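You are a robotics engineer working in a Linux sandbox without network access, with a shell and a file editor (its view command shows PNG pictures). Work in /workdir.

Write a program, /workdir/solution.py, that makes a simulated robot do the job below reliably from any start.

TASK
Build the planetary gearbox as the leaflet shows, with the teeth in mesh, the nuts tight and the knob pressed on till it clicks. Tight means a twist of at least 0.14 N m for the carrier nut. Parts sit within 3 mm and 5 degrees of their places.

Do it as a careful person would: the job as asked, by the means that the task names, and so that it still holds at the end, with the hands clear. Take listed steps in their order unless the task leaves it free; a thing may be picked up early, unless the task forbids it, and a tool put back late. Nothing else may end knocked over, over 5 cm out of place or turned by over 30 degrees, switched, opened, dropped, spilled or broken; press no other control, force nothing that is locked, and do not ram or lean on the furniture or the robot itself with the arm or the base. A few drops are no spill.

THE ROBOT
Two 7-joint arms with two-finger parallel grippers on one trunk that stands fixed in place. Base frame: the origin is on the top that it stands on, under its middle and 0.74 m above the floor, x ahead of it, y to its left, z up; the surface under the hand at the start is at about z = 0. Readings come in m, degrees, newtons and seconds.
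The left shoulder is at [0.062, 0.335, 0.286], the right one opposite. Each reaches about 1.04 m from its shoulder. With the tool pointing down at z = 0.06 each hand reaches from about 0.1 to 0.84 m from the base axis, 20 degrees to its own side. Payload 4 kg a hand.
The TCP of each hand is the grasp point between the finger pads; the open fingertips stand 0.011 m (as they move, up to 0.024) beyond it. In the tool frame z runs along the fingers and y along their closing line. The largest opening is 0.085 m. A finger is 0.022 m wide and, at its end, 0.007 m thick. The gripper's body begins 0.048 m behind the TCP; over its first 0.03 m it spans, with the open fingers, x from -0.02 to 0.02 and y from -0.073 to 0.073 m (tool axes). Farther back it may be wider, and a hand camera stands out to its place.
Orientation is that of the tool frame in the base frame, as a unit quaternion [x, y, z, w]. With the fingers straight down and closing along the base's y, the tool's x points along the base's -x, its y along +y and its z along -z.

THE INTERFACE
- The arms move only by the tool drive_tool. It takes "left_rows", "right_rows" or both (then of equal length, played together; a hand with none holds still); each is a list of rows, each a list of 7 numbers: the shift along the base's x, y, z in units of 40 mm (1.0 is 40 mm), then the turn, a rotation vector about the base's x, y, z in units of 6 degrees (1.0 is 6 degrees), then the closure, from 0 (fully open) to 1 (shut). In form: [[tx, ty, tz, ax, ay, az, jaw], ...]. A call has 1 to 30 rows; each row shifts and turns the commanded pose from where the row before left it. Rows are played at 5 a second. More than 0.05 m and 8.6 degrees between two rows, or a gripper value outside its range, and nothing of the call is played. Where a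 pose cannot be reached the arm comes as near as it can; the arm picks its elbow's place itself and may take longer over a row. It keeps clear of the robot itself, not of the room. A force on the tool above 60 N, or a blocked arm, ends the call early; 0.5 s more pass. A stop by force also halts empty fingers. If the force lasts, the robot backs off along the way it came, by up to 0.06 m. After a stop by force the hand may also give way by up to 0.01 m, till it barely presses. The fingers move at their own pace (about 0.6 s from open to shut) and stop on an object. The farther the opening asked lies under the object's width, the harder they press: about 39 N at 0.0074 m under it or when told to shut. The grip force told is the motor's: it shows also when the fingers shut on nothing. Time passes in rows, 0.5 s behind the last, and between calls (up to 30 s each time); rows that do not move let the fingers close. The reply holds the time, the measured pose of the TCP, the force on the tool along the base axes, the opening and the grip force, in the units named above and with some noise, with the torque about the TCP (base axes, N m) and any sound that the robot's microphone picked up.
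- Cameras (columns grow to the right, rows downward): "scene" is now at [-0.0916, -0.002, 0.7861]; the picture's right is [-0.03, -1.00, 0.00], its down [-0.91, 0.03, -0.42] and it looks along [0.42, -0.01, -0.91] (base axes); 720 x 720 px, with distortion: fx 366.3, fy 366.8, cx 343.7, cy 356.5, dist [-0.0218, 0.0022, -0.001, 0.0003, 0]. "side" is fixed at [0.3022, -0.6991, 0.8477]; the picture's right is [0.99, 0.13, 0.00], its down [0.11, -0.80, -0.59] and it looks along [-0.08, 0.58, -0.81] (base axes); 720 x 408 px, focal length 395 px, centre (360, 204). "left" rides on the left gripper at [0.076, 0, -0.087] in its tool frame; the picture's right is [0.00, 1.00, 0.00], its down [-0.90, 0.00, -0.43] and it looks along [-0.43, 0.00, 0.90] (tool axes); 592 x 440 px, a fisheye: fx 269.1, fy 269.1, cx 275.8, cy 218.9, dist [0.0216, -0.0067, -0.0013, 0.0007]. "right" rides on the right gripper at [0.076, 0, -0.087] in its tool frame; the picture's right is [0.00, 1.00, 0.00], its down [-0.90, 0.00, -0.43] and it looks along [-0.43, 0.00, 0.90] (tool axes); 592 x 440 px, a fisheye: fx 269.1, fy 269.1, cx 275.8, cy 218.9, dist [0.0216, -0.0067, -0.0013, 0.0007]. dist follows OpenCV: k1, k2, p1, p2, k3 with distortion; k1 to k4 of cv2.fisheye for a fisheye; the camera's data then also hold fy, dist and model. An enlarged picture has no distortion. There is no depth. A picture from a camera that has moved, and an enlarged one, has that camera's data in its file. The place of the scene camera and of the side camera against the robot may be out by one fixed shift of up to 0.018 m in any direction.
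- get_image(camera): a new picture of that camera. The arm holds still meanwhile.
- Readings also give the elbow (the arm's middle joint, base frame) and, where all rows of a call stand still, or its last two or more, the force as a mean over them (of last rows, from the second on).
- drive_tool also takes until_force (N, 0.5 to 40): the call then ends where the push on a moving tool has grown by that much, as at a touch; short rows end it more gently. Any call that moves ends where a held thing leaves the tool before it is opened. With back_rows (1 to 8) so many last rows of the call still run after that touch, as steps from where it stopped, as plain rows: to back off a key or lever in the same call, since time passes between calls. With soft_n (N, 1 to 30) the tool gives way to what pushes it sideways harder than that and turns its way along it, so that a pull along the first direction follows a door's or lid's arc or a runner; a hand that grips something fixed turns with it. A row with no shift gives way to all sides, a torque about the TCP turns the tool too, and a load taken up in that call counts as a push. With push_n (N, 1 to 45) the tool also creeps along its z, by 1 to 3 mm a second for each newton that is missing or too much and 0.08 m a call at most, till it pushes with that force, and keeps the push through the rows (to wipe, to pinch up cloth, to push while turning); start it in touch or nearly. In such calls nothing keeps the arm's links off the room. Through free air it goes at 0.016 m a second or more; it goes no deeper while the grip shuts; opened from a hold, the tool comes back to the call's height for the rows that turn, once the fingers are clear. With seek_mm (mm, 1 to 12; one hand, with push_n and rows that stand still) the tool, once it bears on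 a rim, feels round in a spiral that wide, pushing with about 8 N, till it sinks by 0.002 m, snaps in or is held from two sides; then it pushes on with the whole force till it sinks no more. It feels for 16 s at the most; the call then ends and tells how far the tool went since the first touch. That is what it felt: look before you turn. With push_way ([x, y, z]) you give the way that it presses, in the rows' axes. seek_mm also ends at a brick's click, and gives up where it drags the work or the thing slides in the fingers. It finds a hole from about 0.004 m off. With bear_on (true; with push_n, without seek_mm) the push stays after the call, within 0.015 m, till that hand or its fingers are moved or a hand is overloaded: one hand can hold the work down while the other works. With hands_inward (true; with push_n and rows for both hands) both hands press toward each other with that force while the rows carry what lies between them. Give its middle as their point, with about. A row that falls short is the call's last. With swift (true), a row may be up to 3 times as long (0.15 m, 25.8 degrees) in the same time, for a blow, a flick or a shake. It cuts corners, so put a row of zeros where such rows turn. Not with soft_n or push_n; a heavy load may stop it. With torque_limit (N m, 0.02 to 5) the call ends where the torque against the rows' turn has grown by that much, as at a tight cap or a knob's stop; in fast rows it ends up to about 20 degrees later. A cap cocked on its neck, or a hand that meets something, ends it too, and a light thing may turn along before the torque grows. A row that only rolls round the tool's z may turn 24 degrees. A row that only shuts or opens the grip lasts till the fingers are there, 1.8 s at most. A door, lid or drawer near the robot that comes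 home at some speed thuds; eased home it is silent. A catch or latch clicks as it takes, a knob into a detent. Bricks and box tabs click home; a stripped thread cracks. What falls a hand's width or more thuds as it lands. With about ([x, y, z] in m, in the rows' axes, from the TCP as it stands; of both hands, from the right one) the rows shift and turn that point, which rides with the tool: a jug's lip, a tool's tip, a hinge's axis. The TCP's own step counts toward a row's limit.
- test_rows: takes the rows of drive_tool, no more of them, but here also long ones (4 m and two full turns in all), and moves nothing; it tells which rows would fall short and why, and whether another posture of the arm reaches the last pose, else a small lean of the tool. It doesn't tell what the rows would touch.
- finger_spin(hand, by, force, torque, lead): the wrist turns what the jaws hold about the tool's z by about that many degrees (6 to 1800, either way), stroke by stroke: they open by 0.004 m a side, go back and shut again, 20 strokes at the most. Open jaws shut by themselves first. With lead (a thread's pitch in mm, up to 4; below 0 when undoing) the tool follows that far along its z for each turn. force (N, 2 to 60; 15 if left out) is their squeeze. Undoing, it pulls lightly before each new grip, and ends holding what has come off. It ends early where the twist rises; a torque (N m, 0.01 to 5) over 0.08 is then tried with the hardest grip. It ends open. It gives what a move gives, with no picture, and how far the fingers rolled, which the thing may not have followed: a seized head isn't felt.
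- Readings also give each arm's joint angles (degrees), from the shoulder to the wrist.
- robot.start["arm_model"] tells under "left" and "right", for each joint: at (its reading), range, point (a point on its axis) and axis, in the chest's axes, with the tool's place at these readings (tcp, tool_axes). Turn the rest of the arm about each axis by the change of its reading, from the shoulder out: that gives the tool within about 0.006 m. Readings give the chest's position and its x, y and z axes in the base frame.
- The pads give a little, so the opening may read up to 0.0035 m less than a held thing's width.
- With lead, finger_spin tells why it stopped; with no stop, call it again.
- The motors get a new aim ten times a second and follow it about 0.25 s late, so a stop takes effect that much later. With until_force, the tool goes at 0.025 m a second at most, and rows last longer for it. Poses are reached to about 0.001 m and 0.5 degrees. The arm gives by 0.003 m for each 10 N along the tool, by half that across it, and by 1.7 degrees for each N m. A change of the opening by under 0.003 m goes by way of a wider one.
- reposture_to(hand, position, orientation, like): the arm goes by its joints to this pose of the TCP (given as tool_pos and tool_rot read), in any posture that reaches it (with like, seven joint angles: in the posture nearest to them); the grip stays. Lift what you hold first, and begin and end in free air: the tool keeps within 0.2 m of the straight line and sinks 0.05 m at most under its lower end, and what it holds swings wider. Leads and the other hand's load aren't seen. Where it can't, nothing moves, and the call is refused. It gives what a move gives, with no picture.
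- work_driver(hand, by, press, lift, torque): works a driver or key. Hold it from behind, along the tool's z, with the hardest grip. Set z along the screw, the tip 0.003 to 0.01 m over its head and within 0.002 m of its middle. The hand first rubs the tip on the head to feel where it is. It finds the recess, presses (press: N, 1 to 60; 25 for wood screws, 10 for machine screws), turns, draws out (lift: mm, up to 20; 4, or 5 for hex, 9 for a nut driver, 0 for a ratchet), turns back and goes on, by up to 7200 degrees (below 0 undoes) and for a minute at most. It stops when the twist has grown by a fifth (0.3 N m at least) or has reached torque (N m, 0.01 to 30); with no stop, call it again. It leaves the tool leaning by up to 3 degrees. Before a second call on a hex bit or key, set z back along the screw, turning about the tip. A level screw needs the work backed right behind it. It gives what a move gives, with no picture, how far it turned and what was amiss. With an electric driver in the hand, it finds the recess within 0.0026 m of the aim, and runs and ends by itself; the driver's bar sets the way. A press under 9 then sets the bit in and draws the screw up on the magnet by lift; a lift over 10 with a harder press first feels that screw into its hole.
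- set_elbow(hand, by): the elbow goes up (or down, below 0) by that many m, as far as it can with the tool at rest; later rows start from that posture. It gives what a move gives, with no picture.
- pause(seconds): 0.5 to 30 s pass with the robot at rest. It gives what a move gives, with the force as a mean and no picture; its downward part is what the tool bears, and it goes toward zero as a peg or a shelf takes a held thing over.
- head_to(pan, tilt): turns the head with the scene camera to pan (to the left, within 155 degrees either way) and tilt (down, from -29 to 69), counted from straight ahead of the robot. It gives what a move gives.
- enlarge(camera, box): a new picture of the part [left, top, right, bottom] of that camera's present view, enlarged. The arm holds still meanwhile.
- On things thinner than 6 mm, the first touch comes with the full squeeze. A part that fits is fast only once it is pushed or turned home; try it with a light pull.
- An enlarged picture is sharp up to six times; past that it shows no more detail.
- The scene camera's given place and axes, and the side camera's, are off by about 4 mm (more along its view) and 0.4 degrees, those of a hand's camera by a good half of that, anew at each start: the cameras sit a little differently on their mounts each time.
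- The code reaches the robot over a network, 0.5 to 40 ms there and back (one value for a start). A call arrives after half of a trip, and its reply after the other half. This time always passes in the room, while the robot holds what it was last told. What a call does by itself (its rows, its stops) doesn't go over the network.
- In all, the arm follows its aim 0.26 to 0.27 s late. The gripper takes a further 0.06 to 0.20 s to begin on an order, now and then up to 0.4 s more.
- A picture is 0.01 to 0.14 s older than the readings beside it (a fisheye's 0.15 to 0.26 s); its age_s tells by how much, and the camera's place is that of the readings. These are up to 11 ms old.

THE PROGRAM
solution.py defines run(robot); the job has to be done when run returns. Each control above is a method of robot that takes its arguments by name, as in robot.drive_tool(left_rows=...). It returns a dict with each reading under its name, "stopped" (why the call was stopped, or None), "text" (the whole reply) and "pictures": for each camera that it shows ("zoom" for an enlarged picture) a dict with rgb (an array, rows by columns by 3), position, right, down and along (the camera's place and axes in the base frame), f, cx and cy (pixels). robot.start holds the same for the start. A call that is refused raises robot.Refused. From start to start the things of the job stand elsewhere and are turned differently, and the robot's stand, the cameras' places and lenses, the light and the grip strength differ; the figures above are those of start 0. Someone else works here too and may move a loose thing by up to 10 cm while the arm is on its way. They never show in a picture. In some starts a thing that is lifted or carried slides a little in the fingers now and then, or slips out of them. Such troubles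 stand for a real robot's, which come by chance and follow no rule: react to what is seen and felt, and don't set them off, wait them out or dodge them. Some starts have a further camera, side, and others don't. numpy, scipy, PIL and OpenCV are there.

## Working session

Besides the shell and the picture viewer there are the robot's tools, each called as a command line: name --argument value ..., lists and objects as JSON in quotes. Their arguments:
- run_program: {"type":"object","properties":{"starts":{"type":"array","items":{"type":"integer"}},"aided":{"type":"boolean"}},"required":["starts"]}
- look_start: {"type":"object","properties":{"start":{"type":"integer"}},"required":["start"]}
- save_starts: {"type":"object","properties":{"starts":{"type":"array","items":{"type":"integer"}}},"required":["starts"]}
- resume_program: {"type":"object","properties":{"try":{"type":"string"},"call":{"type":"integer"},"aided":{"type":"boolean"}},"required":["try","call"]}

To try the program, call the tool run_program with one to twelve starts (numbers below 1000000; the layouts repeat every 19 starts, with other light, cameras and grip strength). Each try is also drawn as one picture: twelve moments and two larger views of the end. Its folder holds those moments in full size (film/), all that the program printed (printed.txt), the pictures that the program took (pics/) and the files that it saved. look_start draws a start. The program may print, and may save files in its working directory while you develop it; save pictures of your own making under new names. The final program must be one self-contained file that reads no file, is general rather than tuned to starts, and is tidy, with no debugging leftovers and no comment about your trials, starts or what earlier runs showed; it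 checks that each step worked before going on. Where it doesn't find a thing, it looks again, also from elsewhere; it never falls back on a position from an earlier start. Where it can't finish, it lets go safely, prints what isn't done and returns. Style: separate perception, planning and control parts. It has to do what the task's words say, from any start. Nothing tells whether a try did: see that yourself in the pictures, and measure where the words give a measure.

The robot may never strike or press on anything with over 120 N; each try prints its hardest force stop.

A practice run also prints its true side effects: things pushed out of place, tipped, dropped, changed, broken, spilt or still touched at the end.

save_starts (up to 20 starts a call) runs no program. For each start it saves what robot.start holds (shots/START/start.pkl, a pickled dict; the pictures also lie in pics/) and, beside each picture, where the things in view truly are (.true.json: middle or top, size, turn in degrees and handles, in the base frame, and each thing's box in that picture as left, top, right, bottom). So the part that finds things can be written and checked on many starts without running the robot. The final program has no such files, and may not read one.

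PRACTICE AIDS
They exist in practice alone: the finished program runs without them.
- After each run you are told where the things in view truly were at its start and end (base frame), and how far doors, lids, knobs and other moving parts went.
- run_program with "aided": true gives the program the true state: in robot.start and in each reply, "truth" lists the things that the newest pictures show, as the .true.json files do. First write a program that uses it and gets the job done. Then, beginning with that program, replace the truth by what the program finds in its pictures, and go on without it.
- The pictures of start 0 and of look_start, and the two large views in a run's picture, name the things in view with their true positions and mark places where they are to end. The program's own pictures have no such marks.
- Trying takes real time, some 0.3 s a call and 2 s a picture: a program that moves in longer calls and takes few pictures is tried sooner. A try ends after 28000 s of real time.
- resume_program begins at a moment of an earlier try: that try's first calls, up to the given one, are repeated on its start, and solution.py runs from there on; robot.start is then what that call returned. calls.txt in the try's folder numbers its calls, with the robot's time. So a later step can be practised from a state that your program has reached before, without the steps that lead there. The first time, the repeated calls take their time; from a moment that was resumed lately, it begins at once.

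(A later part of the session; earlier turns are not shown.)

```bash
cd /workdir; cat src/d_control.py; cat dev/trace.py dev/first.py dev/build.sh
```

```text
# ======================================================================
# Control: one arm
# ======================================================================

ROW_SHIFT, ROW_TURN, ROWS_A_CALL = 0.04, 6.0, 30
GIVE = 0.2 * MM                       # of the arm and the pads, across the tool, for each newton
CAMERA_MOUNT = np.array([75.8, 0, -86.7]) * MM
CAMERA_AXES = np.array([[0, 1, 0], [-0.9027, 0, -0.4302], [-0.4302, 0, 0.9027]]).T


class Link:
    """The robot's controls, with the newest readings."""

    def __init__(self, robot):
        self.robot, self.reading = robot, dict(robot.start)
        self.clicks = 0

    def call(self, control, **arguments):
        try:
            reply = getattr(self.robot, control)(**arguments)
        except self.robot.Refused as refusal:
            raise Setback(f'{control} was refused: {refusal}') from None
        self.reading.update(reply)
        self.clicks += any(line.startswith('heard') and ('snap' in line or 'click' in line) for line in reply['text'].splitlines())
        return reply


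class Arm:
    """An arm with its gripper. Positions are those that its camera's pictures agree with."""

    def __init__(self, link, side):
        self.link, self.side = link, side
        self.kinematics = Kinematics(link.reading['arm_model'][side], link.reading['chest position'])
        self.bias = np.zeros(3)
        self.opening = self.width
        self.parked = False
        self.rest_aim()

    def read(self, name):
        return np.array(self.link.reading[f'{self.side}_{name}'], float)

    @property
    def position(self):
        return self.read('tool_pos') + self.bias

    @property
    def axes(self):
        return Rotation.from_quat(self.read('tool_rot')).as_matrix()

    @property
    def posture(self):
        return self.read('joint angles')

    @property
    def width(self):
        return float(self.read('grip_width'))

    def rest_aim(self):
        """Takes the measured pose for the commanded one, as the robot does after a stop."""
        self.aim, self.aim_axes = self.read('tool_pos'), self.axes

    def agree_with(self, view):
        """Removes the offset between the pose readings and a picture of this hand's camera."""
        self.bias = view.given_origin - view.given_axes @ CAMERA_AXES.T @ CAMERA_MOUNT - self.read('tool_pos')

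    def play(self, shifts, turns=0.0, **options):
        """Plays rows of shifts and of turns about one axis. Tells whether a touch ended them."""
        turns = np.broadcast_to(turns, shifts.shape)
        closure = np.full(len(shifts), np.clip(1 - self.opening / FULL_OPENING, 0, 1))
        rows = np.column_stack([shifts / ROW_SHIFT, turns / ROW_TURN, closure]).tolist()
        start, shift = self.aim, shifts.sum(0)
        self.aim, self.aim_axes = start + shift, Rotation.from_rotvec(turns.sum(0), degrees=True).as_matrix() @ self.aim_axes
        self.parked &= not shifts.any()
        for first in range(0, len(rows), ROWS_A_CALL):
            reply = self.link.call('drive_tool', **{f'{self.side}_rows': rows[first:first + ROWS_A_CALL]}, **options)
            if 'as much as was asked' in (reply['stopped'] or ''):
                self.aim = start + shift * ((self.read('tool_pos') - start) @ shift) / (shift @ shift)
                return True
            if reply['stopped'] or 'out of reach' in reply['text']:
                self.rest_aim()
                raise Setback(f"the {self.side} arm stopped: {reply['stopped'] or 'out of reach'}")
        return False

    def shift(self, shift, turn=np.zeros(3), pace=0.02):
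        """Moves gently by a shift and a turn, at most by pace in a row."""
        count = 1 + int(np.ceil(1.6 * max(np.linalg.norm(shift) / pace, np.linalg.norm(turn) / 5)))
        shares = np.sin(np.pi * (np.arange(count) + 0.5) / count)[:, None]
        self.play(shift * shares / shares.sum(), turn * shares / shares.sum())

    def jiggle(self, shift, radius, twist):
        """Makes a shift, circles round its end and twists to and fro."""
        t = np.linspace(0, 1, 25)[:, None]
        path = np.minimum(8 * t, 1) * shift + radius * (1 - (2 * t - 1)**4) * unit(720 * t[:, 0])
        self.play(np.diff(path, axis=0), np.diff(twist * np.sin(2 * np.pi * t), axis=0) * UP)

    def move(self, position, axes=None, pace=0.02):
        turn = np.zeros(3) if axes is None else rotation_between(self.aim_axes, axes)
        self.shift(position - self.bias - self.aim, turn, pace)

    def rise(self, height, pace=0.015):
        """Lifts the TCP straight up to a height."""
        if height > self.position[2] + MM:
            self.shift((height - self.bias[2] - self.aim[2]) * UP, pace=pace)

    def feel_down(self, height, force, pace=2 * MM):
        """Lowers the TCP toward a height. Tells whether it touched something on the way."""
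        drop = self.bias[2] + self.aim[2] - height
        count = int(np.ceil(drop / pace))
        return drop > 0.1 * MM and self.play(np.tile(-drop / count * UP, (count, 1)), until_force=force)

    def force(self):
        """The mean force on the tool at rest."""
        self.play(np.zeros((4, 3)))
        return self.read('mean force')

    def set_opening(self, opening):
        self.opening = float(np.clip(opening, 0, FULL_OPENING))
        self.play(np.zeros((3, 3)))

    def holds(self, part):
        return self.opening < part.width and -5 * MM < self.width - part.width < 3.5 * MM

    def take_posture(self, posture):
        position, axes = (pose[0] for pose in self.kinematics.forward(posture[None])[:2])
        reply = self.link.call('reposture_to', hand=self.side, position=position.tolist(), like=posture.tolist(),
                               orientation=Rotation.from_matrix(axes).as_quat().tolist())
        self.aim, self.aim_axes, self.parked = position, axes, False
        if reply['stopped'] or np.linalg.norm(self.read('tool_pos') - position) > 0.01:
            self.rest_aim()
            raise Setback(f"the {self.side} arm stopped: {reply['stopped'] or 'short of its aim'}")

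    def screw(self, angle, lead, torque):
        """Turns what lies between the fingers. Gives the twist that ended the turn, or 0."""
        reply = self.link.call('finger_spin', hand=self.side, by=angle, lead=lead, torque=torque)
        self.opening = self.width
        self.rest_aim()
        stopped = reply['stopped'] or ''
        if 'rose to the torque' in reply['text']:
            return torque
        if twist := re.search(r'about (\d+\.\d+) N m', stopped):
            return float(twist[1])
        if stopped:
            raise Setback(f'the fingers could not turn: {stopped}')
        return 0


# ======================================================================
# Control: looking
# ======================================================================

class Eyes:
    """Takes pictures with the head's camera and those of the hands."""

    def __init__(self, link, arms):
        self.link, self.arms = link, arms
        self.cameras = {name: Camera() for name in ('scene', *arms)}
        self.lenses = {}

    def overview(self, name):
        self.link.call('pause', seconds=0.5)
        picture = self.link.call('get_image', camera=name)['pictures'][name]
        self.lenses[name] = picture
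        spheres = np.vstack([POST] + [arm.kinematics.body(arm.posture) for arm in self.arms.values()])
        return Overview(View(picture, self.cameras[name]), spheres)

    def close_up(self, arm, solids, margin):
        """An enlarged picture of these upright cylinders by a hand's camera."""
        self.link.call('pause', seconds=0.5)
        lens, camera = self.lenses[arm.side], self.cameras[arm.side]
        right, down, along = (arm.axes @ CAMERA_AXES).T
        now = View({**lens, 'position': arm.position + arm.axes @ CAMERA_MOUNT, 'right': right, 'down': down, 'along': along}, camera)
        pixels = now.project(on_circles(solids + [0, 0, margin, 0], 12)[0])
        size = np.array(lens['rgb'].shape[1::-1])
        first, last = np.clip(pixels.min(0), 0, size - 40), np.clip(pixels.max(0) + 1, 40, size)
        box = [int(value) for value in (*first, *np.maximum(last, first + 40))]
        view = View(self.link.call('enlarge', camera=arm.side, box=box)['pictures']['zoom'], camera)
        arm.agree_with(view)
        return view


# ---- development trace
import pickle, time, os, traceback, builtins
np.set_printoptions(suppress=True, linewidth=200)
_LOG = open('log.txt', 'w'); _S = {'n': 0, 'pic': 0, 't': 0, 'truth': None}
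def _log(*a): builtins.print(*a, file=_LOG, flush=True)
def print(*a): builtins.print(f"[{_S['t']:.0f}]", *a); _log('PRINT', *a)
def _mm(v, d=1): return np.round(np.asarray(v, float) * 1000, d).tolist()
def _nm(k): return k if isinstance(k, str) else k.name
_call0 = Link.call
def _call(self, control, **a):
    try: r = _call0(self, control, **a)
    except Setback as e: _log('  REFUSED', control, str(e)[:400]); raise
    _S['n'] += 1; _S['t'] = r.get('t', _S['t'])
    if r.get('truth'): _S['truth'] = r['truth']
    if control in ('get_image', 'enlarge'): _S['pic'] += 1; _log(f"  #{_S['n']} {control} {a}"); return r
    if control == 'pause': return r
    side = a.get('hand') or ('left' if 'left_rows' in a else 'right'); g = lambda k: r.get(side + '_' + k)
    rows = np.array(a.get(side + '_rows', [[0] * 7])); what = {k: v for k, v in a.items() if k in ('until_force', 'by', 'torque', 'push_n')}
    extra = [l[:150] for l in r['text'].split('\n') if l and not l.startswith(('left', 'right', 'chest', 'head', 't:', 'truth'))]
    _log(f"  #{_S['n']} t{r['t']} {control[:6]} {side[0]} n{len(rows)} d{_mm(rows[:, :3].sum(0) * .04)} r{np.round(rows[:, 5].sum() * 6, 1)} {what or ''} p{_mm(g('tool_pos'))} w{g('grip_width') * 1000:.1f} F{g('mean force') or g('contact_force')}",
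         f"q{np.round(g('joint angles')).astype(int).tolist()}" if control != 'drive_tool' else '', *extra)
    return r
Link.call = _call
def _draw(view, curves, name):
    im = view.picture['rgb'][..., ::-1].copy()
    for pts, col in curves:
        for u in view.project(pts):
            if abs(u).max() < 3000: cv2.circle(im, (int(round(u[0] * 8)), int(round(u[1] * 8))), 8, col, -1, cv2.LINE_AA, 3)
    cv2.imwrite(f"fit_{_S['n']:04d}_{name}.jpg", im, [cv2.IMWRITE_JPEG_QUALITY, 80])
def _keep(name, *a):
    pickle.dump(a, open(f"arg_{_S['n']:04d}_{name}.pkl", 'wb'))
def _th(t): return t and (_nm(t.kind), t.foot, t.yaw, t.lean)
def _vw(v): return ({k: (cv2.imencode('.png', x)[1] if k == 'rgb' else x) for k, x in v.picture.items()}, v.camera.error.copy(), v.camera.table)
def _things():
    t = _S['truth'] or []
    return t['things'] if isinstance(t, dict) else t
def _true(name, foot):
    tr = [t for t in _things() if name in t.get('name', '').split()[-1 if name in ('carrier', 'nut') else 0:][:2] and 'centre' in t and not (name == 'planet' and 'carrier' in t['name'])]
    return min(tr, key=lambda t: np.linalg.norm(np.array(t['centre']) - foot)) if tr else None
_part0 = locate_part
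def locate_part(view, guess, span, **k):
    t = time.process_time(); x = _part0(view, guess, span, **k); name = _nm(guess.kind).split()[0]
    _log(f"  FIT {name} span {span} guess {_mm(guess.foot)} ->", x and (_mm(x.foot - guess.foot, 2), 'yaw', round(float(x.yaw - guess.yaw), 1), 'lean', np.round(Rotation.from_matrix(x.lean).as_rotvec(degrees=True), 1).tolist()), _S.pop('support', ''), f'{time.process_time() - t:.1f}s')
    _S['fit'] = tr = _true(name, guess.foot)
    if tr: _log('    TRUE', _mm(np.array(tr['centre'][:2]) - guess.foot[:2], 1), 'z', _mm(np.array(tr['foot_top_z']) - guess.foot[2], 1), 'tilt', tr['tilt'], 'yaw', tr['yaw'])
    pts = on_circles(guess.kind.rims, 24)[0]
    _draw(view, [(x.place(pts), (255, 255, 0))] if x else [(guess.place(pts), (0, 0, 255))], name + ('' if x else '_FAIL'))
    _keep(name, _vw(view), _th(guess), span, {a: b for a, b in k.items() if a != 'shun'}, _th(x), _S['fit'])
    return x
_ref0 = refine_part
def refine_part(*a, **k):
    x = _ref0(*a, **k); _S['support'] = round(float(x[1]), 2); return x
_base0 = locate_base
def locate_base(views, guess, *a, **k):
    before = [_vw(v) for v in views]; x = _base0(views, guess, *a, **k)
    _log(f"  BASE {len(views)} {a}", x and (_mm(x.foot[:2], 2), round(float(x.yaw), 2), 'moved', _mm((x.foot - guess.foot)[:2], 2), round(float(x.yaw - guess.yaw), 2)), ('cam', _mm(views[0].camera.error, 2)) if k.get('calibrate') else '')
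    if not x or k.get('calibrate'):
        _draw(views[-1], [((x or guess).place(outline(.076, .076, 20)[0] + .0126 * UP), (255, 255, 0))], 'base' + ('' if x else '_FAIL')); _keep('base', before, _th(guess), a, k, _th(x))
    return x
_ov0 = Overview.__init__
def _ov(self, view, spheres):
    _ov0(self, view, spheres); pickle.dump((_vw(view), view.camera.shift.copy(), spheres), open(f"ov_{_S['n']:04d}.pkl", 'wb'))
Overview.__init__ = _ov
def _wrap(cls, name, before=None, after=None):
    f = getattr(cls, name)
    def g(self, *a, **k):
        if before: _log(before(self, *a, **k))
        x = f(self, *a, **k)
        if after: _log(after(self, x, *a))
        return x
    setattr(cls, name, g)
def _st(s): return f"{s.side} f{s.facing:.0f} t{s.tilt} s{s.sign} c{s.cost:.1f}"
_wrap(Job, 'build', before=lambda j, seat: f"== {seat.name} t{_S['t']}", after=lambda j, x, seat: f"== DONE {seat.name}")
_wrap(Job, 'hover', before=lambda j, s, foot, *a: f" hover {s.part.name} {_st(s)} at {_mm(foot, 0)}")
def _scene(s, x, o):
    line = ' '.join(f"{_nm(t.kind)[:3]}({t.foot[0] * 1000:.0f},{t.foot[1] * 1000:.0f})" + '?' * t.doubt for t in [s.base, s.rack] + s.loose if t)
    same = line == _S.get('scene'); _S['scene'] = line
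    pickle.dump(vars(s.room), open('room.pkl', 'wb'))
    return '  SCENE ' + ('=' if same else line)
_wrap(Scene, 'update', after=_scene)
_run0 = run
def run(robot):
    t = time.time()
    try: _run0(robot)
    except Exception: _log(traceback.format_exc()); raise
    builtins.print('wall', round(time.time() - t), 'cpu', round(time.process_time()), 'MB', __import__('resource').getrusage(0).ru_maxrss >> 10)
LEAFLET = LEAFLET[:3]
#!/bin/bash
# build.sh [extra files]: the clean program, or with development tails
cd /workdir; cat src/a_kit.py src/b_vision.py src/c_plan.py src/d_control.py $(ls src/e_job.py 2>/dev/null) > dev/sol.py; cat dev/sol.py "$@" > solution.py
```

```bash
cd /workdir; cat src/e_job.py
```

```text
# ======================================================================
# Control: the job
# ======================================================================

SQUEEZE, LOOSEN = 16 * MM, 5 * MM     # openings under and over a part's width
THREAD_PITCH = 0.8                    # mm
NUT_TORQUE, LEAST_NUT_TORQUE = 0.23, 0.17
ATTEMPTS = 8


class Job:
    """Works through the leaflet, checking each step."""

    def __init__(self, robot):
        self.link = Link(robot)
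        self.arms = {side: Arm(self.link, side) for side in ('left', 'right')}
        self.eyes = Eyes(self.link, self.arms)
        self.scene = Scene()
        self.planner = Planner(self.arms, self.scene)
        self.grasp = None             # how a hand holds a part just now
        self.placed = None            # the stance in which a part was left on the next seat

    def run(self):
        try:
            self.retry(self.survey)
            for seat in LEAFLET:
                self.retry(self.build, seat)
        except Setback as setback:
            print(f'Giving up: {setback}. Not done:', ', '.join(seat.name for seat in LEAFLET[len(self.scene.built):]))
        self.withdraw()

    def retry(self, step, *arguments):
        for attempt in range(1, ATTEMPTS + 1):
            try:
                return step(*arguments)
            except Setback as setback:
                if attempt == ATTEMPTS:
                    raise
                print(f'Trying again: {setback}')

    def withdraw(self):
        """Puts down what is held and takes both hands clear."""
        for step in ([self.put_down] if self.grasp else []) + [partial(self.park, arm) for arm in self.arms.values()]:
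            try:
                self.retry(step)
            except Setback as setback:
                print(f'Could not withdraw: {setback}')

    # ---------------------------------------------------------------- getting about

    def travel(self, arm, goal):
        """Takes an arm to a posture, with what it holds."""
        extra = finger_spheres(arm.width)
        if self.grasp and self.grasp.side == arm.side:
            extra = np.vstack([extra, self.grasp.load()])
        self.clear_table(arm)
        trouble = Setback(f'the {arm.side} arm has no free way')
        for route in islice(self.planner.routes(arm.side, goal, extra), 6):
            start = arm.posture
            try:
                for posture in route:
                    arm.take_posture(posture)
                return
            except Setback as setback:
                trouble = setback
                if abs(arm.posture - start).max() > 3:
                    break
        raise trouble

    def clear_table(self, arm):
        """Lifts a hand that is still down among the parts."""
        held = self.grasp and self.grasp.side == arm.side
        lowest = arm.position + arm.axes @ (self.grasp.hold if held else [0, 0, tip_reach(arm.width)])
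        if lowest[2] < HOVER - 0.006:
            arm.rise(arm.position[2] + HOVER - lowest[2])

    def hover(self, stance, foot, height=HOVER):
        """Brings a hand in a stance over a place."""
        arm = self.arms[stance.side]
        self.park(self.planner.other(arm.side))
        postures, reached = arm.kinematics.solve(stance.position(over(foot, height))[None], stance.axes[None])
        try:
            if not reached[0]:
                raise Setback(f'the {arm.side} arm does not reach')
            self.travel(arm, postures[0])
        except Setback:
            self.planner.avoid(stance, foot)
            raise

    def park(self, arm):
        if not arm.parked:
            self.travel(arm, self.planner.parking(arm.side))
            arm.parked = True

    # ---------------------------------------------------------------- finding things

    def survey(self):
        """Reads the room, and finds the kit with both hands' cameras high over the table."""
        feet = np.array([arm.kinematics.foot for arm in self.arms.values()])
        first = [self.eyes.overview('scene')]
        self.scene.room = read_room(first, feet)
        for arm in self.arms.values():
            self.park(arm)
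        overviews = [self.eyes.overview(name) for name in (*self.arms, 'scene')]
        self.scene.room = read_room(first + overviews, feet)
        for overview in overviews[:2]:
            self.scene.update(overview)
        known = [thing for thing in (self.scene.base, self.scene.rack, *self.scene.loose) if thing]
        head = overviews[2]
        head.view.camera.shift += camera_shift(head.view.origin, head.things(self.scene.room), known)
        self.scene.update(self.eyes.overview('scene'))
        self.search(lambda: self.scene.base and not self.scene.missing())
        if not self.scene.base:
            raise Setback('the base is nowhere to be seen')

    def search(self, found):
        """Looks at the table from other places, till found() holds."""
        for turn in (45, -45, 0, 100, -100):
            for arm in self.arms.values():
                if found():
                    return
                self.park(self.planner.other(arm.side))
                with suppress(Setback):
                    self.travel(arm, self.planner.parking(arm.side, turn))
                    arm.parked = turn == 0
                    self.look_round(arm)

    def look_round(self, arm):
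        for name in (arm.side, 'scene'):
            self.scene.update(self.eyes.overview(name))

    def candidates(self, part):
        """The likeliest places of a part, after a new look at the table."""
        def sure():
            return [thing for thing in self.scene.lying(part) if thing.doubt == 0]

        self.scene.update(self.eyes.overview('scene'))
        self.search(sure)
        things = self.scene.lying(part)
        things = [thing for thing in things if level_distance(thing.foot, self.scene.base.foot) < PLATE_HALF] or things
        if not things:
            raise Setback(f'no {part.name} is to be seen')
        return [thing for thing in things if thing.doubt == min(other.doubt for other in things)]

    def base_view(self, arm):
        corners = self.scene.base.place(outline(PLATE_HALF, PLATE_HALF, 3)[0])
        return self.eyes.close_up(arm, np.column_stack([corners[:, :2], np.zeros(12), np.full(12, PLATE_TOP)]), 0.012)

    def lose_base(self, arm):
        self.scene.base.exact = False
        self.look_round(arm)
        raise Setback('the base is not where it was')

    def measure_base(self, arm):
        """Measures the base from where the hand hovers over it."""
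        view, base = self.base_view(arm), self.scene.base
        found = base.exact and locate_base([view], base) or locate_base([view], base, (12, 6, 3, 1.5))
        if not found:
            self.lose_base(arm)
        self.scene.base = found

    def calibrate(self, arm):
        """Learns how a hand's camera sits, from pictures of the base from three sides."""
        base, views = self.scene.base, []
        heading = heading_of(base.foot - arm.kinematics.foot)
        for swing in (-100, 0, 100):
            stances = [Stance(arm.side, NUT, heading + swing + extra, 0, 1) for extra in range(-40, 41, 10)]
            free = self.planner.rank(stances, over(base.foot), np.zeros((0, 4)))
            if free:
                self.hover(min(free, key=lambda s: s.cost + abs(s.facing - heading - swing) / 40), base.foot)
                views.append(self.base_view(arm))
        rough = views and locate_base(views[:1], base, (12, 6, 3))
        found = rough and locate_base(views, rough, (8, 4, 2, 1.5), calibrate=True)
        if not found:
            self.lose_base(arm)
        self.scene.base = found if self.scene.built else turn_to_pins(views, found)
        self.eyes.cameras[arm.side].calibrated = True

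    # ---------------------------------------------------------------- fetching

    def fetch(self, seat):
        """Gets a part for a seat into a hand that can put it there."""
        for _ in range(3):
            thing, grasp, awkward = self.planner.fetch(self.candidates(seat.part), seat)
            arm = self.arms[grasp.side]
            if not self.eyes.cameras[arm.side].calibrated:
                self.calibrate(arm)
            self.take(arm, thing, grasp)
            if not awkward:
                return
            self.put_down(seat)
        raise Setback(f'the {seat.part.name} stays awkward to take')

    def examine(self, arm, thing):
        """Measures a part that the hand hovers over."""
        span = 0.014 if thing.kind is BEARING else 0.022
        view = self.eyes.close_up(arm, thing.solids(), span + 0.004)
        found = locate_part(view, thing, span, turn=8 if thing.kind.period else 0)
        if not found:
            thing.doubt += 2
            self.scene.update(self.eyes.overview(arm.side))
            raise Setback(f'the {thing.kind.name} is not where it was')
        thing.foot, thing.yaw, thing.exact, thing.doubt = over(found.foot, thing.foot[2]), found.yaw, True, 0

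    def take(self, arm, thing, grasp):
        part = thing.kind
        arm.set_opening(open_width(part))
        self.hover(grasp, thing.foot, max(HOVER, thing.foot[2] + 0.05))
        self.examine(arm, thing)
        if part.period:
            grasp.facing = nearest(thing.yaw + 90 * grasp.sign, grasp.facing, part.period)
        if not self.planner.rank([grasp], thing.foot, self.scene.solids(but=thing)):
            raise Setback(f'the {part.name} needs another grasp')
        position = grasp.position(thing.foot)
        try:
            arm.move(position + 0.05 * UP, grasp.axes)
            if arm.feel_down(position[2], 8, pace=4 * MM):
                thing.doubt += 1
                raise Setback(f'the fingers met something beside the {part.name}')
            arm.set_opening(part.width - SQUEEZE)
            if not arm.holds(part):
                raise Setback(f'the fingers did not close on the {part.name}')
        except Setback:
            self.planner.avoid(grasp, thing.foot)
            arm.set_opening(open_width(part))
            self.clear_table(arm)
            raise
        self.scene.loose.remove(thing)
        self.grasp = grasp
        with self.holding():
            arm.rise(position[2] + 0.015, pace=5 * MM)
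            self.clear_table(arm)

    @contextmanager
    def holding(self):
        """Watches for the loss of the held part."""
        arm, part = self.arms[self.grasp.side], self.grasp.part
        try:
            yield
        finally:
            if self.grasp and not arm.holds(part):
                self.grasp = None
                raise Setback(f'the {part.name} slipped out of the fingers')

    def let_go(self, arm):
        part, self.grasp = self.grasp.part, None
        arm.set_opening(max(part.width, arm.width) + LOOSEN)

    def put_down(self, seat=None):
        """Sets the held part on a free place, from where it can be taken for a seat."""
        grasp, arm = self.grasp, self.arms[self.grasp.side]
        spots = self.planner.spots(grasp, Thing(grasp.part, arm.position), seat)
        if not spots:
            raise Setback(f'there is no room to put the {grasp.part.name} down')
        _, foot, stance = spots[0]
        with self.holding():
            self.hover(stance, foot)
            position = stance.position(foot)
            arm.move(position + 0.02 * UP)
            arm.feel_down(position[2] - 0.006, 3, pace=1.5 * MM)
        self.let_go(arm)
        self.scene.loose.append(Thing(grasp.part, foot, stance.facing - 90 * stance.sign, True))
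        arm.set_opening(open_width(grasp.part))
        self.clear_table(arm)

    # ---------------------------------------------------------------- fitting

    def build(self, seat):
        """Brings a part to its seat and makes sure that it sits there."""
        if not self.placed:
            self.place(seat)
        thing = self.inspect(seat)
        if seat.part is NUT and seat.holds(thing, self.scene.base, over=9 * MM):
            self.tighten(seat, thing)
            if not seat.holds(self.inspect(seat), self.scene.base):
                raise Setback(f'the {seat.name} is not all the way down')
        elif not seat.holds(thing, self.scene.base):
            self.scene.loose.append(thing)
            self.placed = None
            raise Setback(f'the {seat.name} does not sit right')
        self.scene.built.append(seat)
        self.placed = None

    def place(self, seat):
        """Fetches a part and leaves it on its seat."""
        if not self.grasp:
            self.fetch(seat)
        arm = self.arms[self.grasp.side]
        stances = self.planner.insertions(arm.side, seat, (self.grasp.sign,)) if self.grasp.tilt == 0 else []
        if not stances:
            self.put_down(seat)
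            raise Setback(f'the {seat.part.name} needs another grasp')
        stance = min(stances, key=lambda s: s.cost + np.linalg.norm(rotation_between(arm.axes, s.axes)) / 300)
        with self.holding():
            self.hover(stance, seat.foot(self.scene.base, seat.release))
        with self.holding():
            hold = self.align(arm, seat, stance)
            self.link.clicks = 0
            self.insert(arm, seat, hold)
            if seat.part is KNOB:
                self.press_home(arm, seat, hold)
        self.let_go(arm)
        self.placed = stance

    def align(self, arm, seat, stance):
        """Brings the held part just over its seat. Gives the way from the TCP to its foot."""
        part = seat.part
        self.measure_base(arm)
        expected = Thing(part, arm.position + arm.axes @ stance.hold, heading_of(arm.axes[:, 0]) - 90 * stance.sign, True)
        view = self.eyes.close_up(arm, expected.solids(), 0.008)
        held = locate_part(view, expected, 0.005, hinge=arm.axes[:, 1], slack=(1.5 * MM, 0.7, 0.3), turn=2 if part.period else 0)
        if not held or np.linalg.norm(held.foot - expected.foot) > 4 * MM or held.lean[2, 2] < np.cos(np.radians(3)):
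            self.put_down(seat)
            raise Setback(f'the {part.name} sits askew in the fingers')
        turn = spin(UP, np.float64(nearest(self.scene.base.yaw - held.yaw, 0, part.period) if part.period else 0))
        hold = turn @ (held.foot - arm.position)
        arm.move(seat.foot(self.scene.base, seat.entry + 5 * MM) - hold, turn @ arm.aim_axes)
        return hold

    def insert(self, arm, seat, hold):
        """Lowers the held part onto its seat. Where it is stopped, it gives way to the side and is jiggled."""
        bottom, stops = seat.release - hold[2], []
        while arm.feel_down(bottom, 4) and arm.position[2] > bottom + 1.5 * MM:
            stuck = sum(arm.position[2] > stop - 1.5 * MM for stop in stops)
            if stuck == 5 or len(stops) == 15:
                if arm.position[2] + hold[2] < seat.entry - 2.5 * MM:
                    return
                self.clear_table(arm)
                raise Setback(f'the {seat.part.name} does not go onto its seat')
            stops.append(arm.position[2])
            arm.shift(-2 * MM * UP)
            force = arm.force()
            aside = np.clip(force * GIVE, -MM, MM) * [1, 1, 0]
            if force[2] > 1.5 or stuck:
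                arm.jiggle(aside, (0.8 + 0.4 * stuck) * MM, seat.part.twist)
            else:
                arm.shift(aside)

    def press_home(self, arm, seat, hold):
        """Presses the knob down till it clicks."""
        for force in (10, 20, 35):
            if not self.link.clicks:
                arm.feel_down(seat.height - hold[2] - 0.012, force, pace=1.5 * MM)

    def tighten(self, seat, nut):
        """Runs a nut down its thread, till two turns in a row have found it tight."""
        arm = self.arms[self.placed.side]
        arm.set_opening(open_width(NUT))
        position = self.placed.position(seat.foot(self.scene.base, np.clip(nut.foot[2], seat.height, seat.release)))
        arm.move(position + 0.015 * UP)
        if arm.feel_down(position[2], 6):
            raise Setback(f'the fingers met something beside the {seat.name}')
        tight = []
        while tight[-2:] != [True, True]:
            if len(tight) == 8:
                raise Setback(f'the {seat.name} does not come tight')
            tight.append(arm.screw(900, THREAD_PITCH, NUT_TORQUE) >= LEAST_NUT_TORQUE)

    def inspect(self, seat):
        """Measures the part that was left on a seat, if need be from several sides."""
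        arm = self.arms[self.placed.side]
        if arm.opening < seat.part.width + LOOSEN / 2:
            arm.set_opening(seat.part.width + LOOSEN)
        others = [stance for stance in self.planner.insertions(arm.side, seat)
                  if abs(nearest(stance.facing - self.placed.facing, 0)) > 50]
        for stance in [self.placed] + others[:2]:
            self.hover(stance, seat.foot(self.scene.base, seat.release))
            self.measure_base(arm)
            bulk = [Thing(seat.part, seat.foot(self.scene.base, height), self.scene.base.yaw, True).solids()
                    for height in (seat.height, seat.entry)]
            thing = locate_on_seat(self.eyes.close_up(arm, np.vstack(bulk), 0.01), seat, self.scene.base)
            if thing:
                self.placed = stance
                return thing
        self.placed = None
        raise Setback(f'the {seat.part.name} is not on its seat')


def run(robot):
    Job(robot).run()
```

```bash
cd /workdir; ls runs/025_start42/ | grep fit_ | sed -n '30,90p' | tr '\n' ' ' | cut -c1-1500; echo; cat dev/sheet.py; cat dev/ld.py; cat dev/ctx.sh; ls runs/025_start42 | grep -v -E '^(fit|arg|ov)_' 
```

```text
fit_0293_planet.jpg fit_0302_planet.jpg fit_0310_planet.jpg fit_0322_planet.jpg fit_0340_planet.jpg fit_0350_planet.jpg fit_0363_planet.jpg fit_0369_carrier.jpg fit_0379_carrier.jpg fit_0388_carrier.jpg fit_0396_nut.jpg fit_0408_nut_FAIL.jpg fit_0416_nut.jpg fit_0427_nut.jpg fit_0439_nut.jpg fit_0456_nut.jpg fit_0466_nut.jpg fit_0475_nut.jpg fit_0488_nut.jpg fit_0496_nut.jpg fit_0506_nut.jpg fit_0518_nut.jpg fit_0529_nut.jpg fit_0539_nut.jpg fit_0567_nut.jpg fit_0576_nut.jpg fit_0593_nut.jpg fit_0607_nut.jpg fit_0624_nut.jpg fit_0641_nut.jpg 

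import sys, cv2, numpy as np, glob
def sheet(ims, out, cols=3, size=480):
    t=[]
    for i in ims:
        s=size/max(i.shape[:2]); i=cv2.resize(i,None,fx=s,fy=s,interpolation=cv2.INTER_AREA)
        c=np.zeros((size,size,3),np.uint8); c[:i.shape[0],:i.shape[1]]=i[:size,:size]; t.append(c)
    while len(t)%cols: t.append(np.zeros_like(t[0]))
    cv2.imwrite(out,np.vstack([np.hstack(t[k:k+cols]) for k in range(0,len(t),cols)]))
if __name__=='__main__':
    cols,size=int(sys.argv[1]),int(sys.argv[2]); f=sys.argv[3:]
    ims=[]
    for x in f:
        i=cv2.imread(x); cv2.putText(i,x.split('/')[-1][:-4],(5,25),0,.8,(0,255,255),2); ims.append(i)
    sheet(ims,'/workdir/pics/s.png',cols,size)
import pickle, sys, glob
exec(open('/workdir/dev/sol.py').read())
np.set_printoptions(suppress=True, linewidth=200, precision=2)
KINDS = {p.name: p for p in PARTS}
def mkview(v, cam=None):
    pic, err, tab = v
    pic = dict(pic); pic['rgb'] = cv2.imdecode(pic['rgb'], 1)
    if cam is None:
        cam = Camera(); cam.error = err.copy(); cam.table = tab
    return View(pic, cam)
def mkthing(t):
    return t and Thing(KINDS.get(t[0], t[0]), t[1].copy(), t[2], True, t[3])
def load(f): return pickle.load(open(f, 'rb'))
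def samples(pattern='/workdir/runs/022_*/arg_*.pkl'):
    for f in sorted(glob.glob(pattern)):
        if f.endswith('base.pkl'): continue
        v, g, span, k, x, *tr = load(f)
        yield f, mkview(v), mkthing(g), span, k, mkthing(x), (tr or [None])[0]
#!/bin/bash
# ctx.sh run start pattern before after
grep -v -E 'SCENE =|get_image|enlarge' /workdir/runs/$1_start$2/log.txt | sed -E 's/ n[0-9]+ d\[0.0, 0.0, 0.0\] r0(.0)? //; s/until_force/uf/; s/, / /g' | grep -E -B${4:-8} -A${5:-1} "$3" | cut -c1-${6:-190}
calls.txt
film
film.png
log.txt
pics
printed.txt
room.pkl
solution.py
```

```bash
cd /workdir; R=runs/025_start42; python3 dev/sheet.py 4 360 $R/fit_0396_nut.jpg $R/fit_0408_nut_FAIL.jpg $R/fit_0416_nut.jpg $R/fit_0427_nut.jpg $R/fit_0488_nut.jpg $R/fit_0496_nut.jpg $R/fit_0506_nut.jpg $R/fit_0518_nut.jpg $R/fit_0567_nut.jpg $R/fit_0576_nut.jpg $R/fit_0593_nut.jpg $R/fit_0641_nut.jpg
```

```text
(no output)
```

View /workdir/pics/s.png

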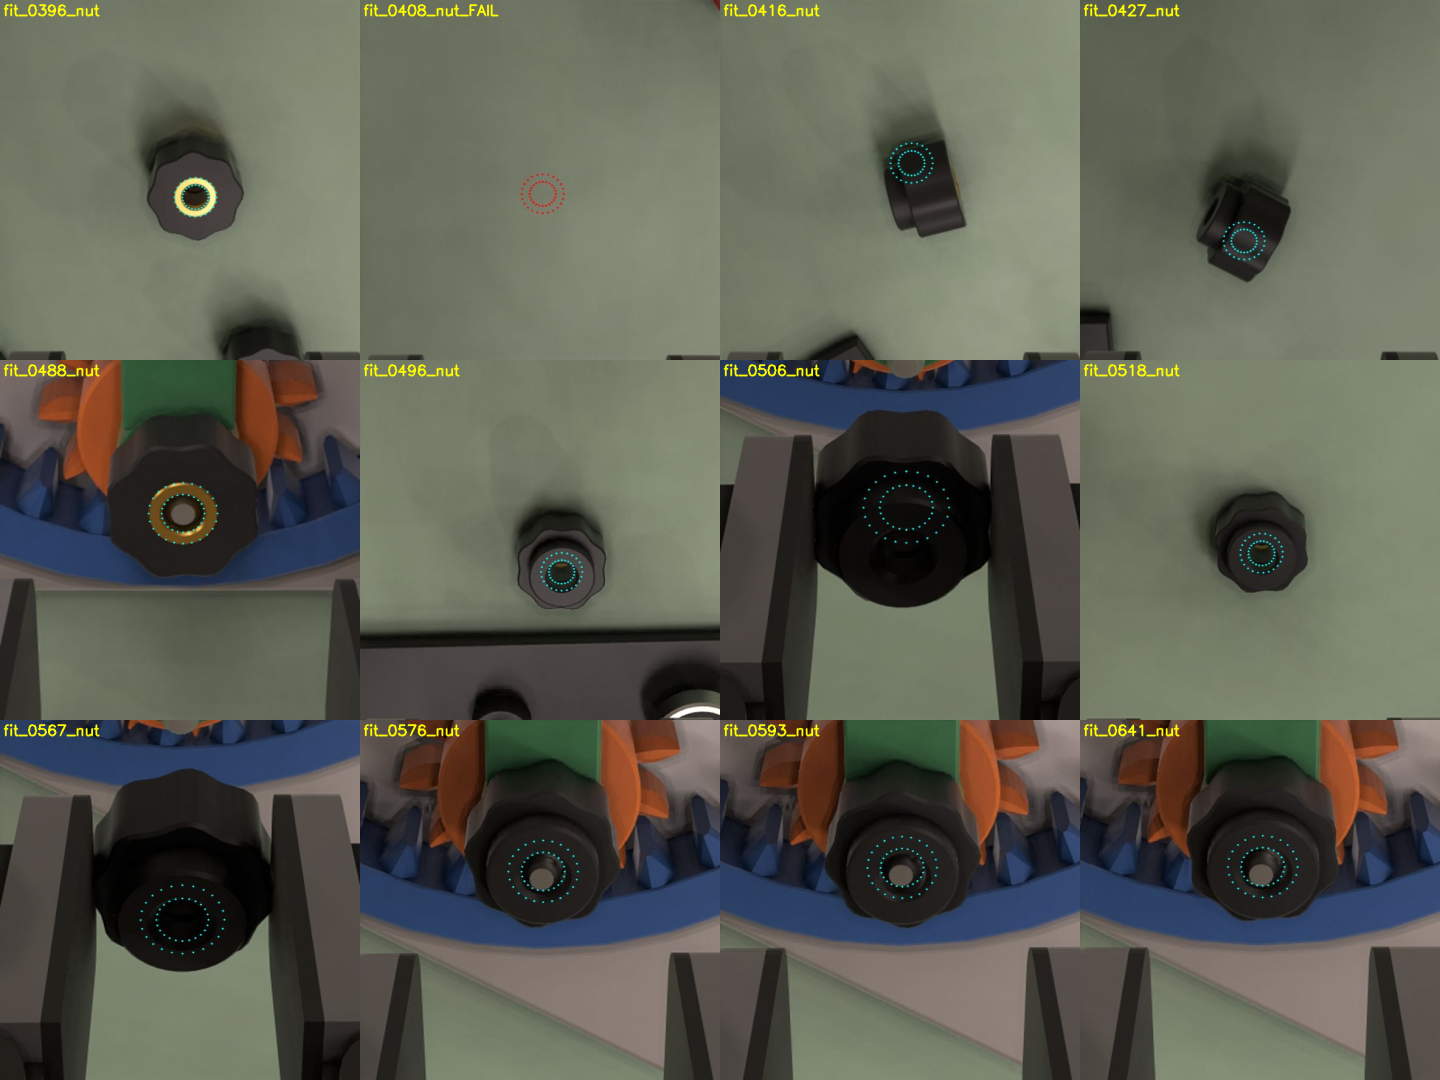

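```bash
cd /workdir; ls runs/025_start55 | grep fit_ | tr '\n' ' ' | cut -c1-900; echo; ls runs/025_start48 | grep fit_ | tr '\n' ' ' | cut -c1-1500; echo; for s in 42 54 55 48 39 51 52 45 47 38 43 44; do echo "-- $s"; grep -v '^$' runs/025_start$s/printed.txt | cut -c1-130 | head -8; done
```

```text
fit_0023_base.jpg fit_0027_ring.jpg fit_0037_ring.jpg fit_0046_ring.jpg fit_0052_bearing.jpg fit_0064_bearing.jpg fit_0074_bearing.jpg fit_0083_bearing.jpg fit_0095_base.jpg fit_0099_bearing.jpg fit_0109_bearing.jpg fit_0118_bearing.jpg fit_0124_bearing.jpg fit_0134_bearing.jpg fit_0143_bearing.jpg fit_0149_bearing.jpg fit_0159_bearing.jpg fit_0168_bearing.jpg fit_0174_sun.jpg fit_0184_sun.jpg fit_0197_sun.jpg fit_0203_planet.jpg fit_0213_planet.jpg fit_0230_planet.jpg fit_0236_planet.jpg fit_0246_planet.jpg fit_0259_planet.jpg fit_0267_planet.jpg fit_0277_planet.jpg fit_0286_planet.jpg fit_0292_carrier.jpg fit_0310_carrier.jpg fit_0320_carrier.jpg fit_0329_carrier.jpg fit_0335_nut.jpg fit_0345_nut.jpg fit_0354_nut.jpg fit_0367_nut.jpg fit_0374_nut.jpg fit_0385_nut.jpg fit_0395_nut.jpg fit_0404_nut.jpg fit_0417_nut.jpg fit_0424_nut.jpg fit_0442_nut.jpg fit_0452_nut.jpg fit_0461_nut.jpg f

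fit_0023_base.jpg fit_0027_ring.jpg fit_0033_ring.jpg fit_0046_base.jpg fit_0050_ring.jpg fit_0068_ring.jpg fit_0078_ring.jpg fit_0087_ring.jpg fit_0093_bearing.jpg fit_0103_bearing.jpg fit_0112_bearing.jpg fit_0118_bearing.jpg fit_0128_bearing.jpg fit_0137_bearing.jpg fit_0143_bearing.jpg fit_0154_bearing.jpg fit_0166_bearing.jpg fit_0176_bearing.jpg fit_0185_bearing.jpg fit_0194_bearing.jpg fit_0204_bearing.jpg fit_0213_bearing.jpg fit_0219_sun.jpg fit_0229_sun.jpg fit_0238_sun.jpg fit_0244_planet.jpg fit_0254_planet.jpg fit_0271_planet.jpg fit_0277_planet.jpg fit_0287_planet.jpg fit_0296_planet.jpg fit_0304_planet.jpg fit_0314_planet.jpg fit_0347_planet.jpg fit_0353_planet.jpg fit_0363_planet.jpg fit_0388_planet.jpg fit_0394_planet.jpg fit_0404_planet.jpg fit_0441_planet.jpg fit_0447_planet.jpg fit_0457_planet.jpg fit_0494_planet.jpg fit_0500_planet.jpg fit_0510_planet.jpg 

-- 42
[200] Trying again: the bearing needs another grasp
[243] Trying again: the bearing needs another grasp
[262] Trying again: the fingers did not close on the bearing
[380] Trying again: the fingers did not close on the planet gear
[492] Trying again: the planet gear slipped out of the fingers
[634] Trying again: the nut slipped out of the fingers
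[642] Trying again: the nut is not where it was
[658] Trying again: the fingers did not close on the nut
-- 54
[70] Trying again: the fingers did not close on the ring gear
[78] Trying again: the ring gear is not where it was
[115] Trying again: the ring gear sits askew in the fingers
[499] Trying again: the planet gear on pin 2 does not sit right
[557] Trying again: the planet gear on pin 2 does not sit right
[594] Trying again: the planet gear slipped out of the fingers
[771] Trying again: no planet gear is to be seen
[863] Trying again: no planet gear is to be seen
-- 55
[101] Trying again: the bearing slipped out of the fingers
[473] Trying again: the carrier slipped out of the fingers
[785] Trying again: the fingers did not close on the nut
[1411] Trying again: no bearing is to be seen
[1528] Trying again: no bearing is to be seen
[1643] Trying again: no bearing is to be seen
[1758] Trying again: no bearing is to be seen
[1873] Trying again: no bearing is to be seen
-- 48
[55] Trying again: the ring gear needs another grasp
[61] Trying again: the ring gear needs another grasp
[250] Trying again: the fingers did not close on the bearing
[269] Trying again: the bearing slipped out of the fingers
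[570] Trying again: the planet gear on pin 3 does not sit right
[637] Trying again: the planet gear on pin 3 does not sit right
[725] Trying again: the planet gear on pin 3 does not sit right
[818] Trying again: the planet gear on pin 3 does not sit right
-- 39
[1311] Trying again: the knob slipped out of the fingers
wall 1970 cpu 56 MB 285
-- 51
[68] Trying again: the fingers met something beside the ring gear
[979] Trying again: the fingers could not turn: the grip shut on nothing
wall 2717 cpu 54 MB 284
-- 52
[1253] Trying again: the fingers did not close on the bearing
[1271] Trying again: the fingers did not close on the bearing
wall 1948 cpu 53 MB 284
-- 45
wall 2337 cpu 54 MB 292
-- 47
wall 1845 cpu 44 MB 284
-- 38
wall 2000 cpu 48 MB 284
-- 43
wall 1893 cpu 45 MB 284
-- 44
wall 2010 cpu 45 MB 284
```

```bash
cd /workdir; ls runs/025_start55/film runs/025_start48/film | tr '\n' ' ' | cut -c1-600; python3 dev/sheet.py 4 360 runs/025_start55/fit_0083_bearing.jpg runs/025_start55/fit_0099_bearing.jpg runs/025_start55/fit_0124_bearing.jpg runs/025_start55/fit_0149_bearing.jpg runs/025_start48/fit_0213_bearing.jpg runs/025_start48/fit_0238_sun.jpg runs/025_start48/fit_0296_planet.jpg runs/025_start48/fit_0347_planet.jpg; grep -c . runs/025_start48/log.txt; dev/ctx.sh 025 48 'slipped out' 12 3 170 | head -30
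```

```text
runs/025_start48/film: 00_0s.png 01_84s.png 02_302s.png 03_503s.png 04_710s.png 05_904s.png 06_947s.png 07_1001s.png 08_1051s.png 09_1083s.png 10_1142s.png 11_1162s.png  runs/025_start55/film: 00_0s.png 01_1336s.png 02_1643s.png 03_1760s.png 04_1873s.png 05_1923s.png 06_2010s.png 07_2075s.png 08_2115s.png 09_2146s.png 10_2191s.png 11_2224s.png 
833
  #151 t253.2 drive_ r p[284.2 -93.3 108.6] w34.3 F[0.08 0.15 0.37] 
 hover bearing right f435 t0 s1 c1.4 at [284.0 -93.0 12.0]
  #152 t255.5 repost r p[283.9 -93.6 111.0] w34.3 F[0.3 0.3 0.9] q[44 21 -2 125 1 34 27]
  FIT bearing span 0.014 guess [283.5 -93.4 12.0] -> ([2.19 -1.71 -0.05] 'yaw' 0.0 'lean' [0.0 -0.0 0.0]) 0.98 0.1s
    TRUE [2.5 -2.6] z [0.0 7.0] tilt 0 yaw -112.0
  #155 t257.8 drive_ r n3 d[2.3 -2.5 -22.8] r0.0  p[286.0 -94.3 88.9] w34.3 F[0.7 0.1 0.6] 
  #156 t260.9 drive_ r n13 d[0.0 0.0 -50.0] r0.0 {'uf': 8} p[285.8 -95.7 41.1] w34.3 F[-0.5 0.0 -0.7] 
  #157 t262.5 drive_ r p[285.9 -95.6 41.2] w21.4 F[0.09 -0.03 0.25] 
  #158 t264.2 drive_ r n6 d[0.0 0.0 15.0] r0.0  p[285.2 -96.3 54.5] w21.4 F[0.3 0.8 -0.9] 
  #159 t266.3 drive_ r n8 d[0.0 0.0 58.0] r0.0  p[286.1 -94.8 112.3] w21.4 F[0.3 0.3 -0.4] 
 hover bearing right f129 t0 s-1 c1.4 at [259.0 170.0 28.0]
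  #160 t269.1 repost r p[260.6 164.8 110.5] w5.4 F[0.4 0.2 1.0] q[67 42 -2 84 1 55 59] stopped (right hand): the held thing left the tool; the commanded pose is now the m
PRINT Trying again: the bearing slipped out of the fingers
== bearing on pin 2 t269.1
  SCENE bas(281,142) rac(285,-89) bea(260,-173) bea(273,-131) sun(393,308) pla(108,180) pla(399,430) pla(464,246) car(449,39) kno(190,-254) nut(390,-125) nut(455,-125) nu
  #163 t272.6 drive_ r p[260.8 164.6 110.5] w34.5 F[-0.01 0.08 0.09] 
--
  #501 t824.9 drive_ r n2 d[0.4 -0.6 -12.4] r-0.0  p[267.8 107.0 109.9] w40.4 F[0.0 0.8 0.4] 
  #502 t828.1 drive_ r n13 d[0.0 0.0 -50.0] r0.0 {'uf': 8} p[268.6 106.9 62.2] w40.4 F[0.6 -1.1 0.9] 
  #503 t829.6 drive_ r p[268.9 106.8 62.5] w27.9 F[0.43 -0.39 0.49] 
  #504 t831.3 drive_ r n6 d[0.0 0.0 15.0] r0.0  p[267.8 107.4 76.9] w27.9 F[1.2 -0.2 0.8] 
  #505 t833.2 drive_ r n7 d[0.0 0.0 47.8] r0.0  p[268.9 107.6 123.8] w27.9 F[-0.8 -0.2 -0.9] 
 hover planet gear right f429 t0 s1 c1.0 at [269.0 108.0 16.0]
  #506 t834.5 repost r p[269.0 107.4 123.4] w27.9 F[0.0 0.5 1.2] q[63 35 -2 94 2 51 4]
  BASE 1 () ([281.91 141.48] 9.34 'moved' [-0.03 0.13] -0.02) 
  FIT planet span 0.005 guess [268.6 108.1 84.7] -> ([0.13 -0.18 -3.27] 'yaw' 0.0 'lean' [0.6 -0.2 0.0]) 0.81 0.1s
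    TRUE [0.4 -0.1] z [-4.7 20.3] tilt 2 yaw -101.0
  #511 t837.9 drive_ r n3 d[0.1 -0.4 -16.3] r0.0  p[269.1 107.7 106.2] w27.9 F[0.4 0.1 0.1] 
  #512 t840.9 drive_ r n25 d[0.0 0.0 -49.5] r0.0 {'uf': 4} p[269.9 107.3 84.7] w12.2 F[-0.1 0.4 -0.4]  stopped in row 13 (right hand): the held thing left the tool; the c
PRINT Trying again: the planet gear slipped out of the fingers
```

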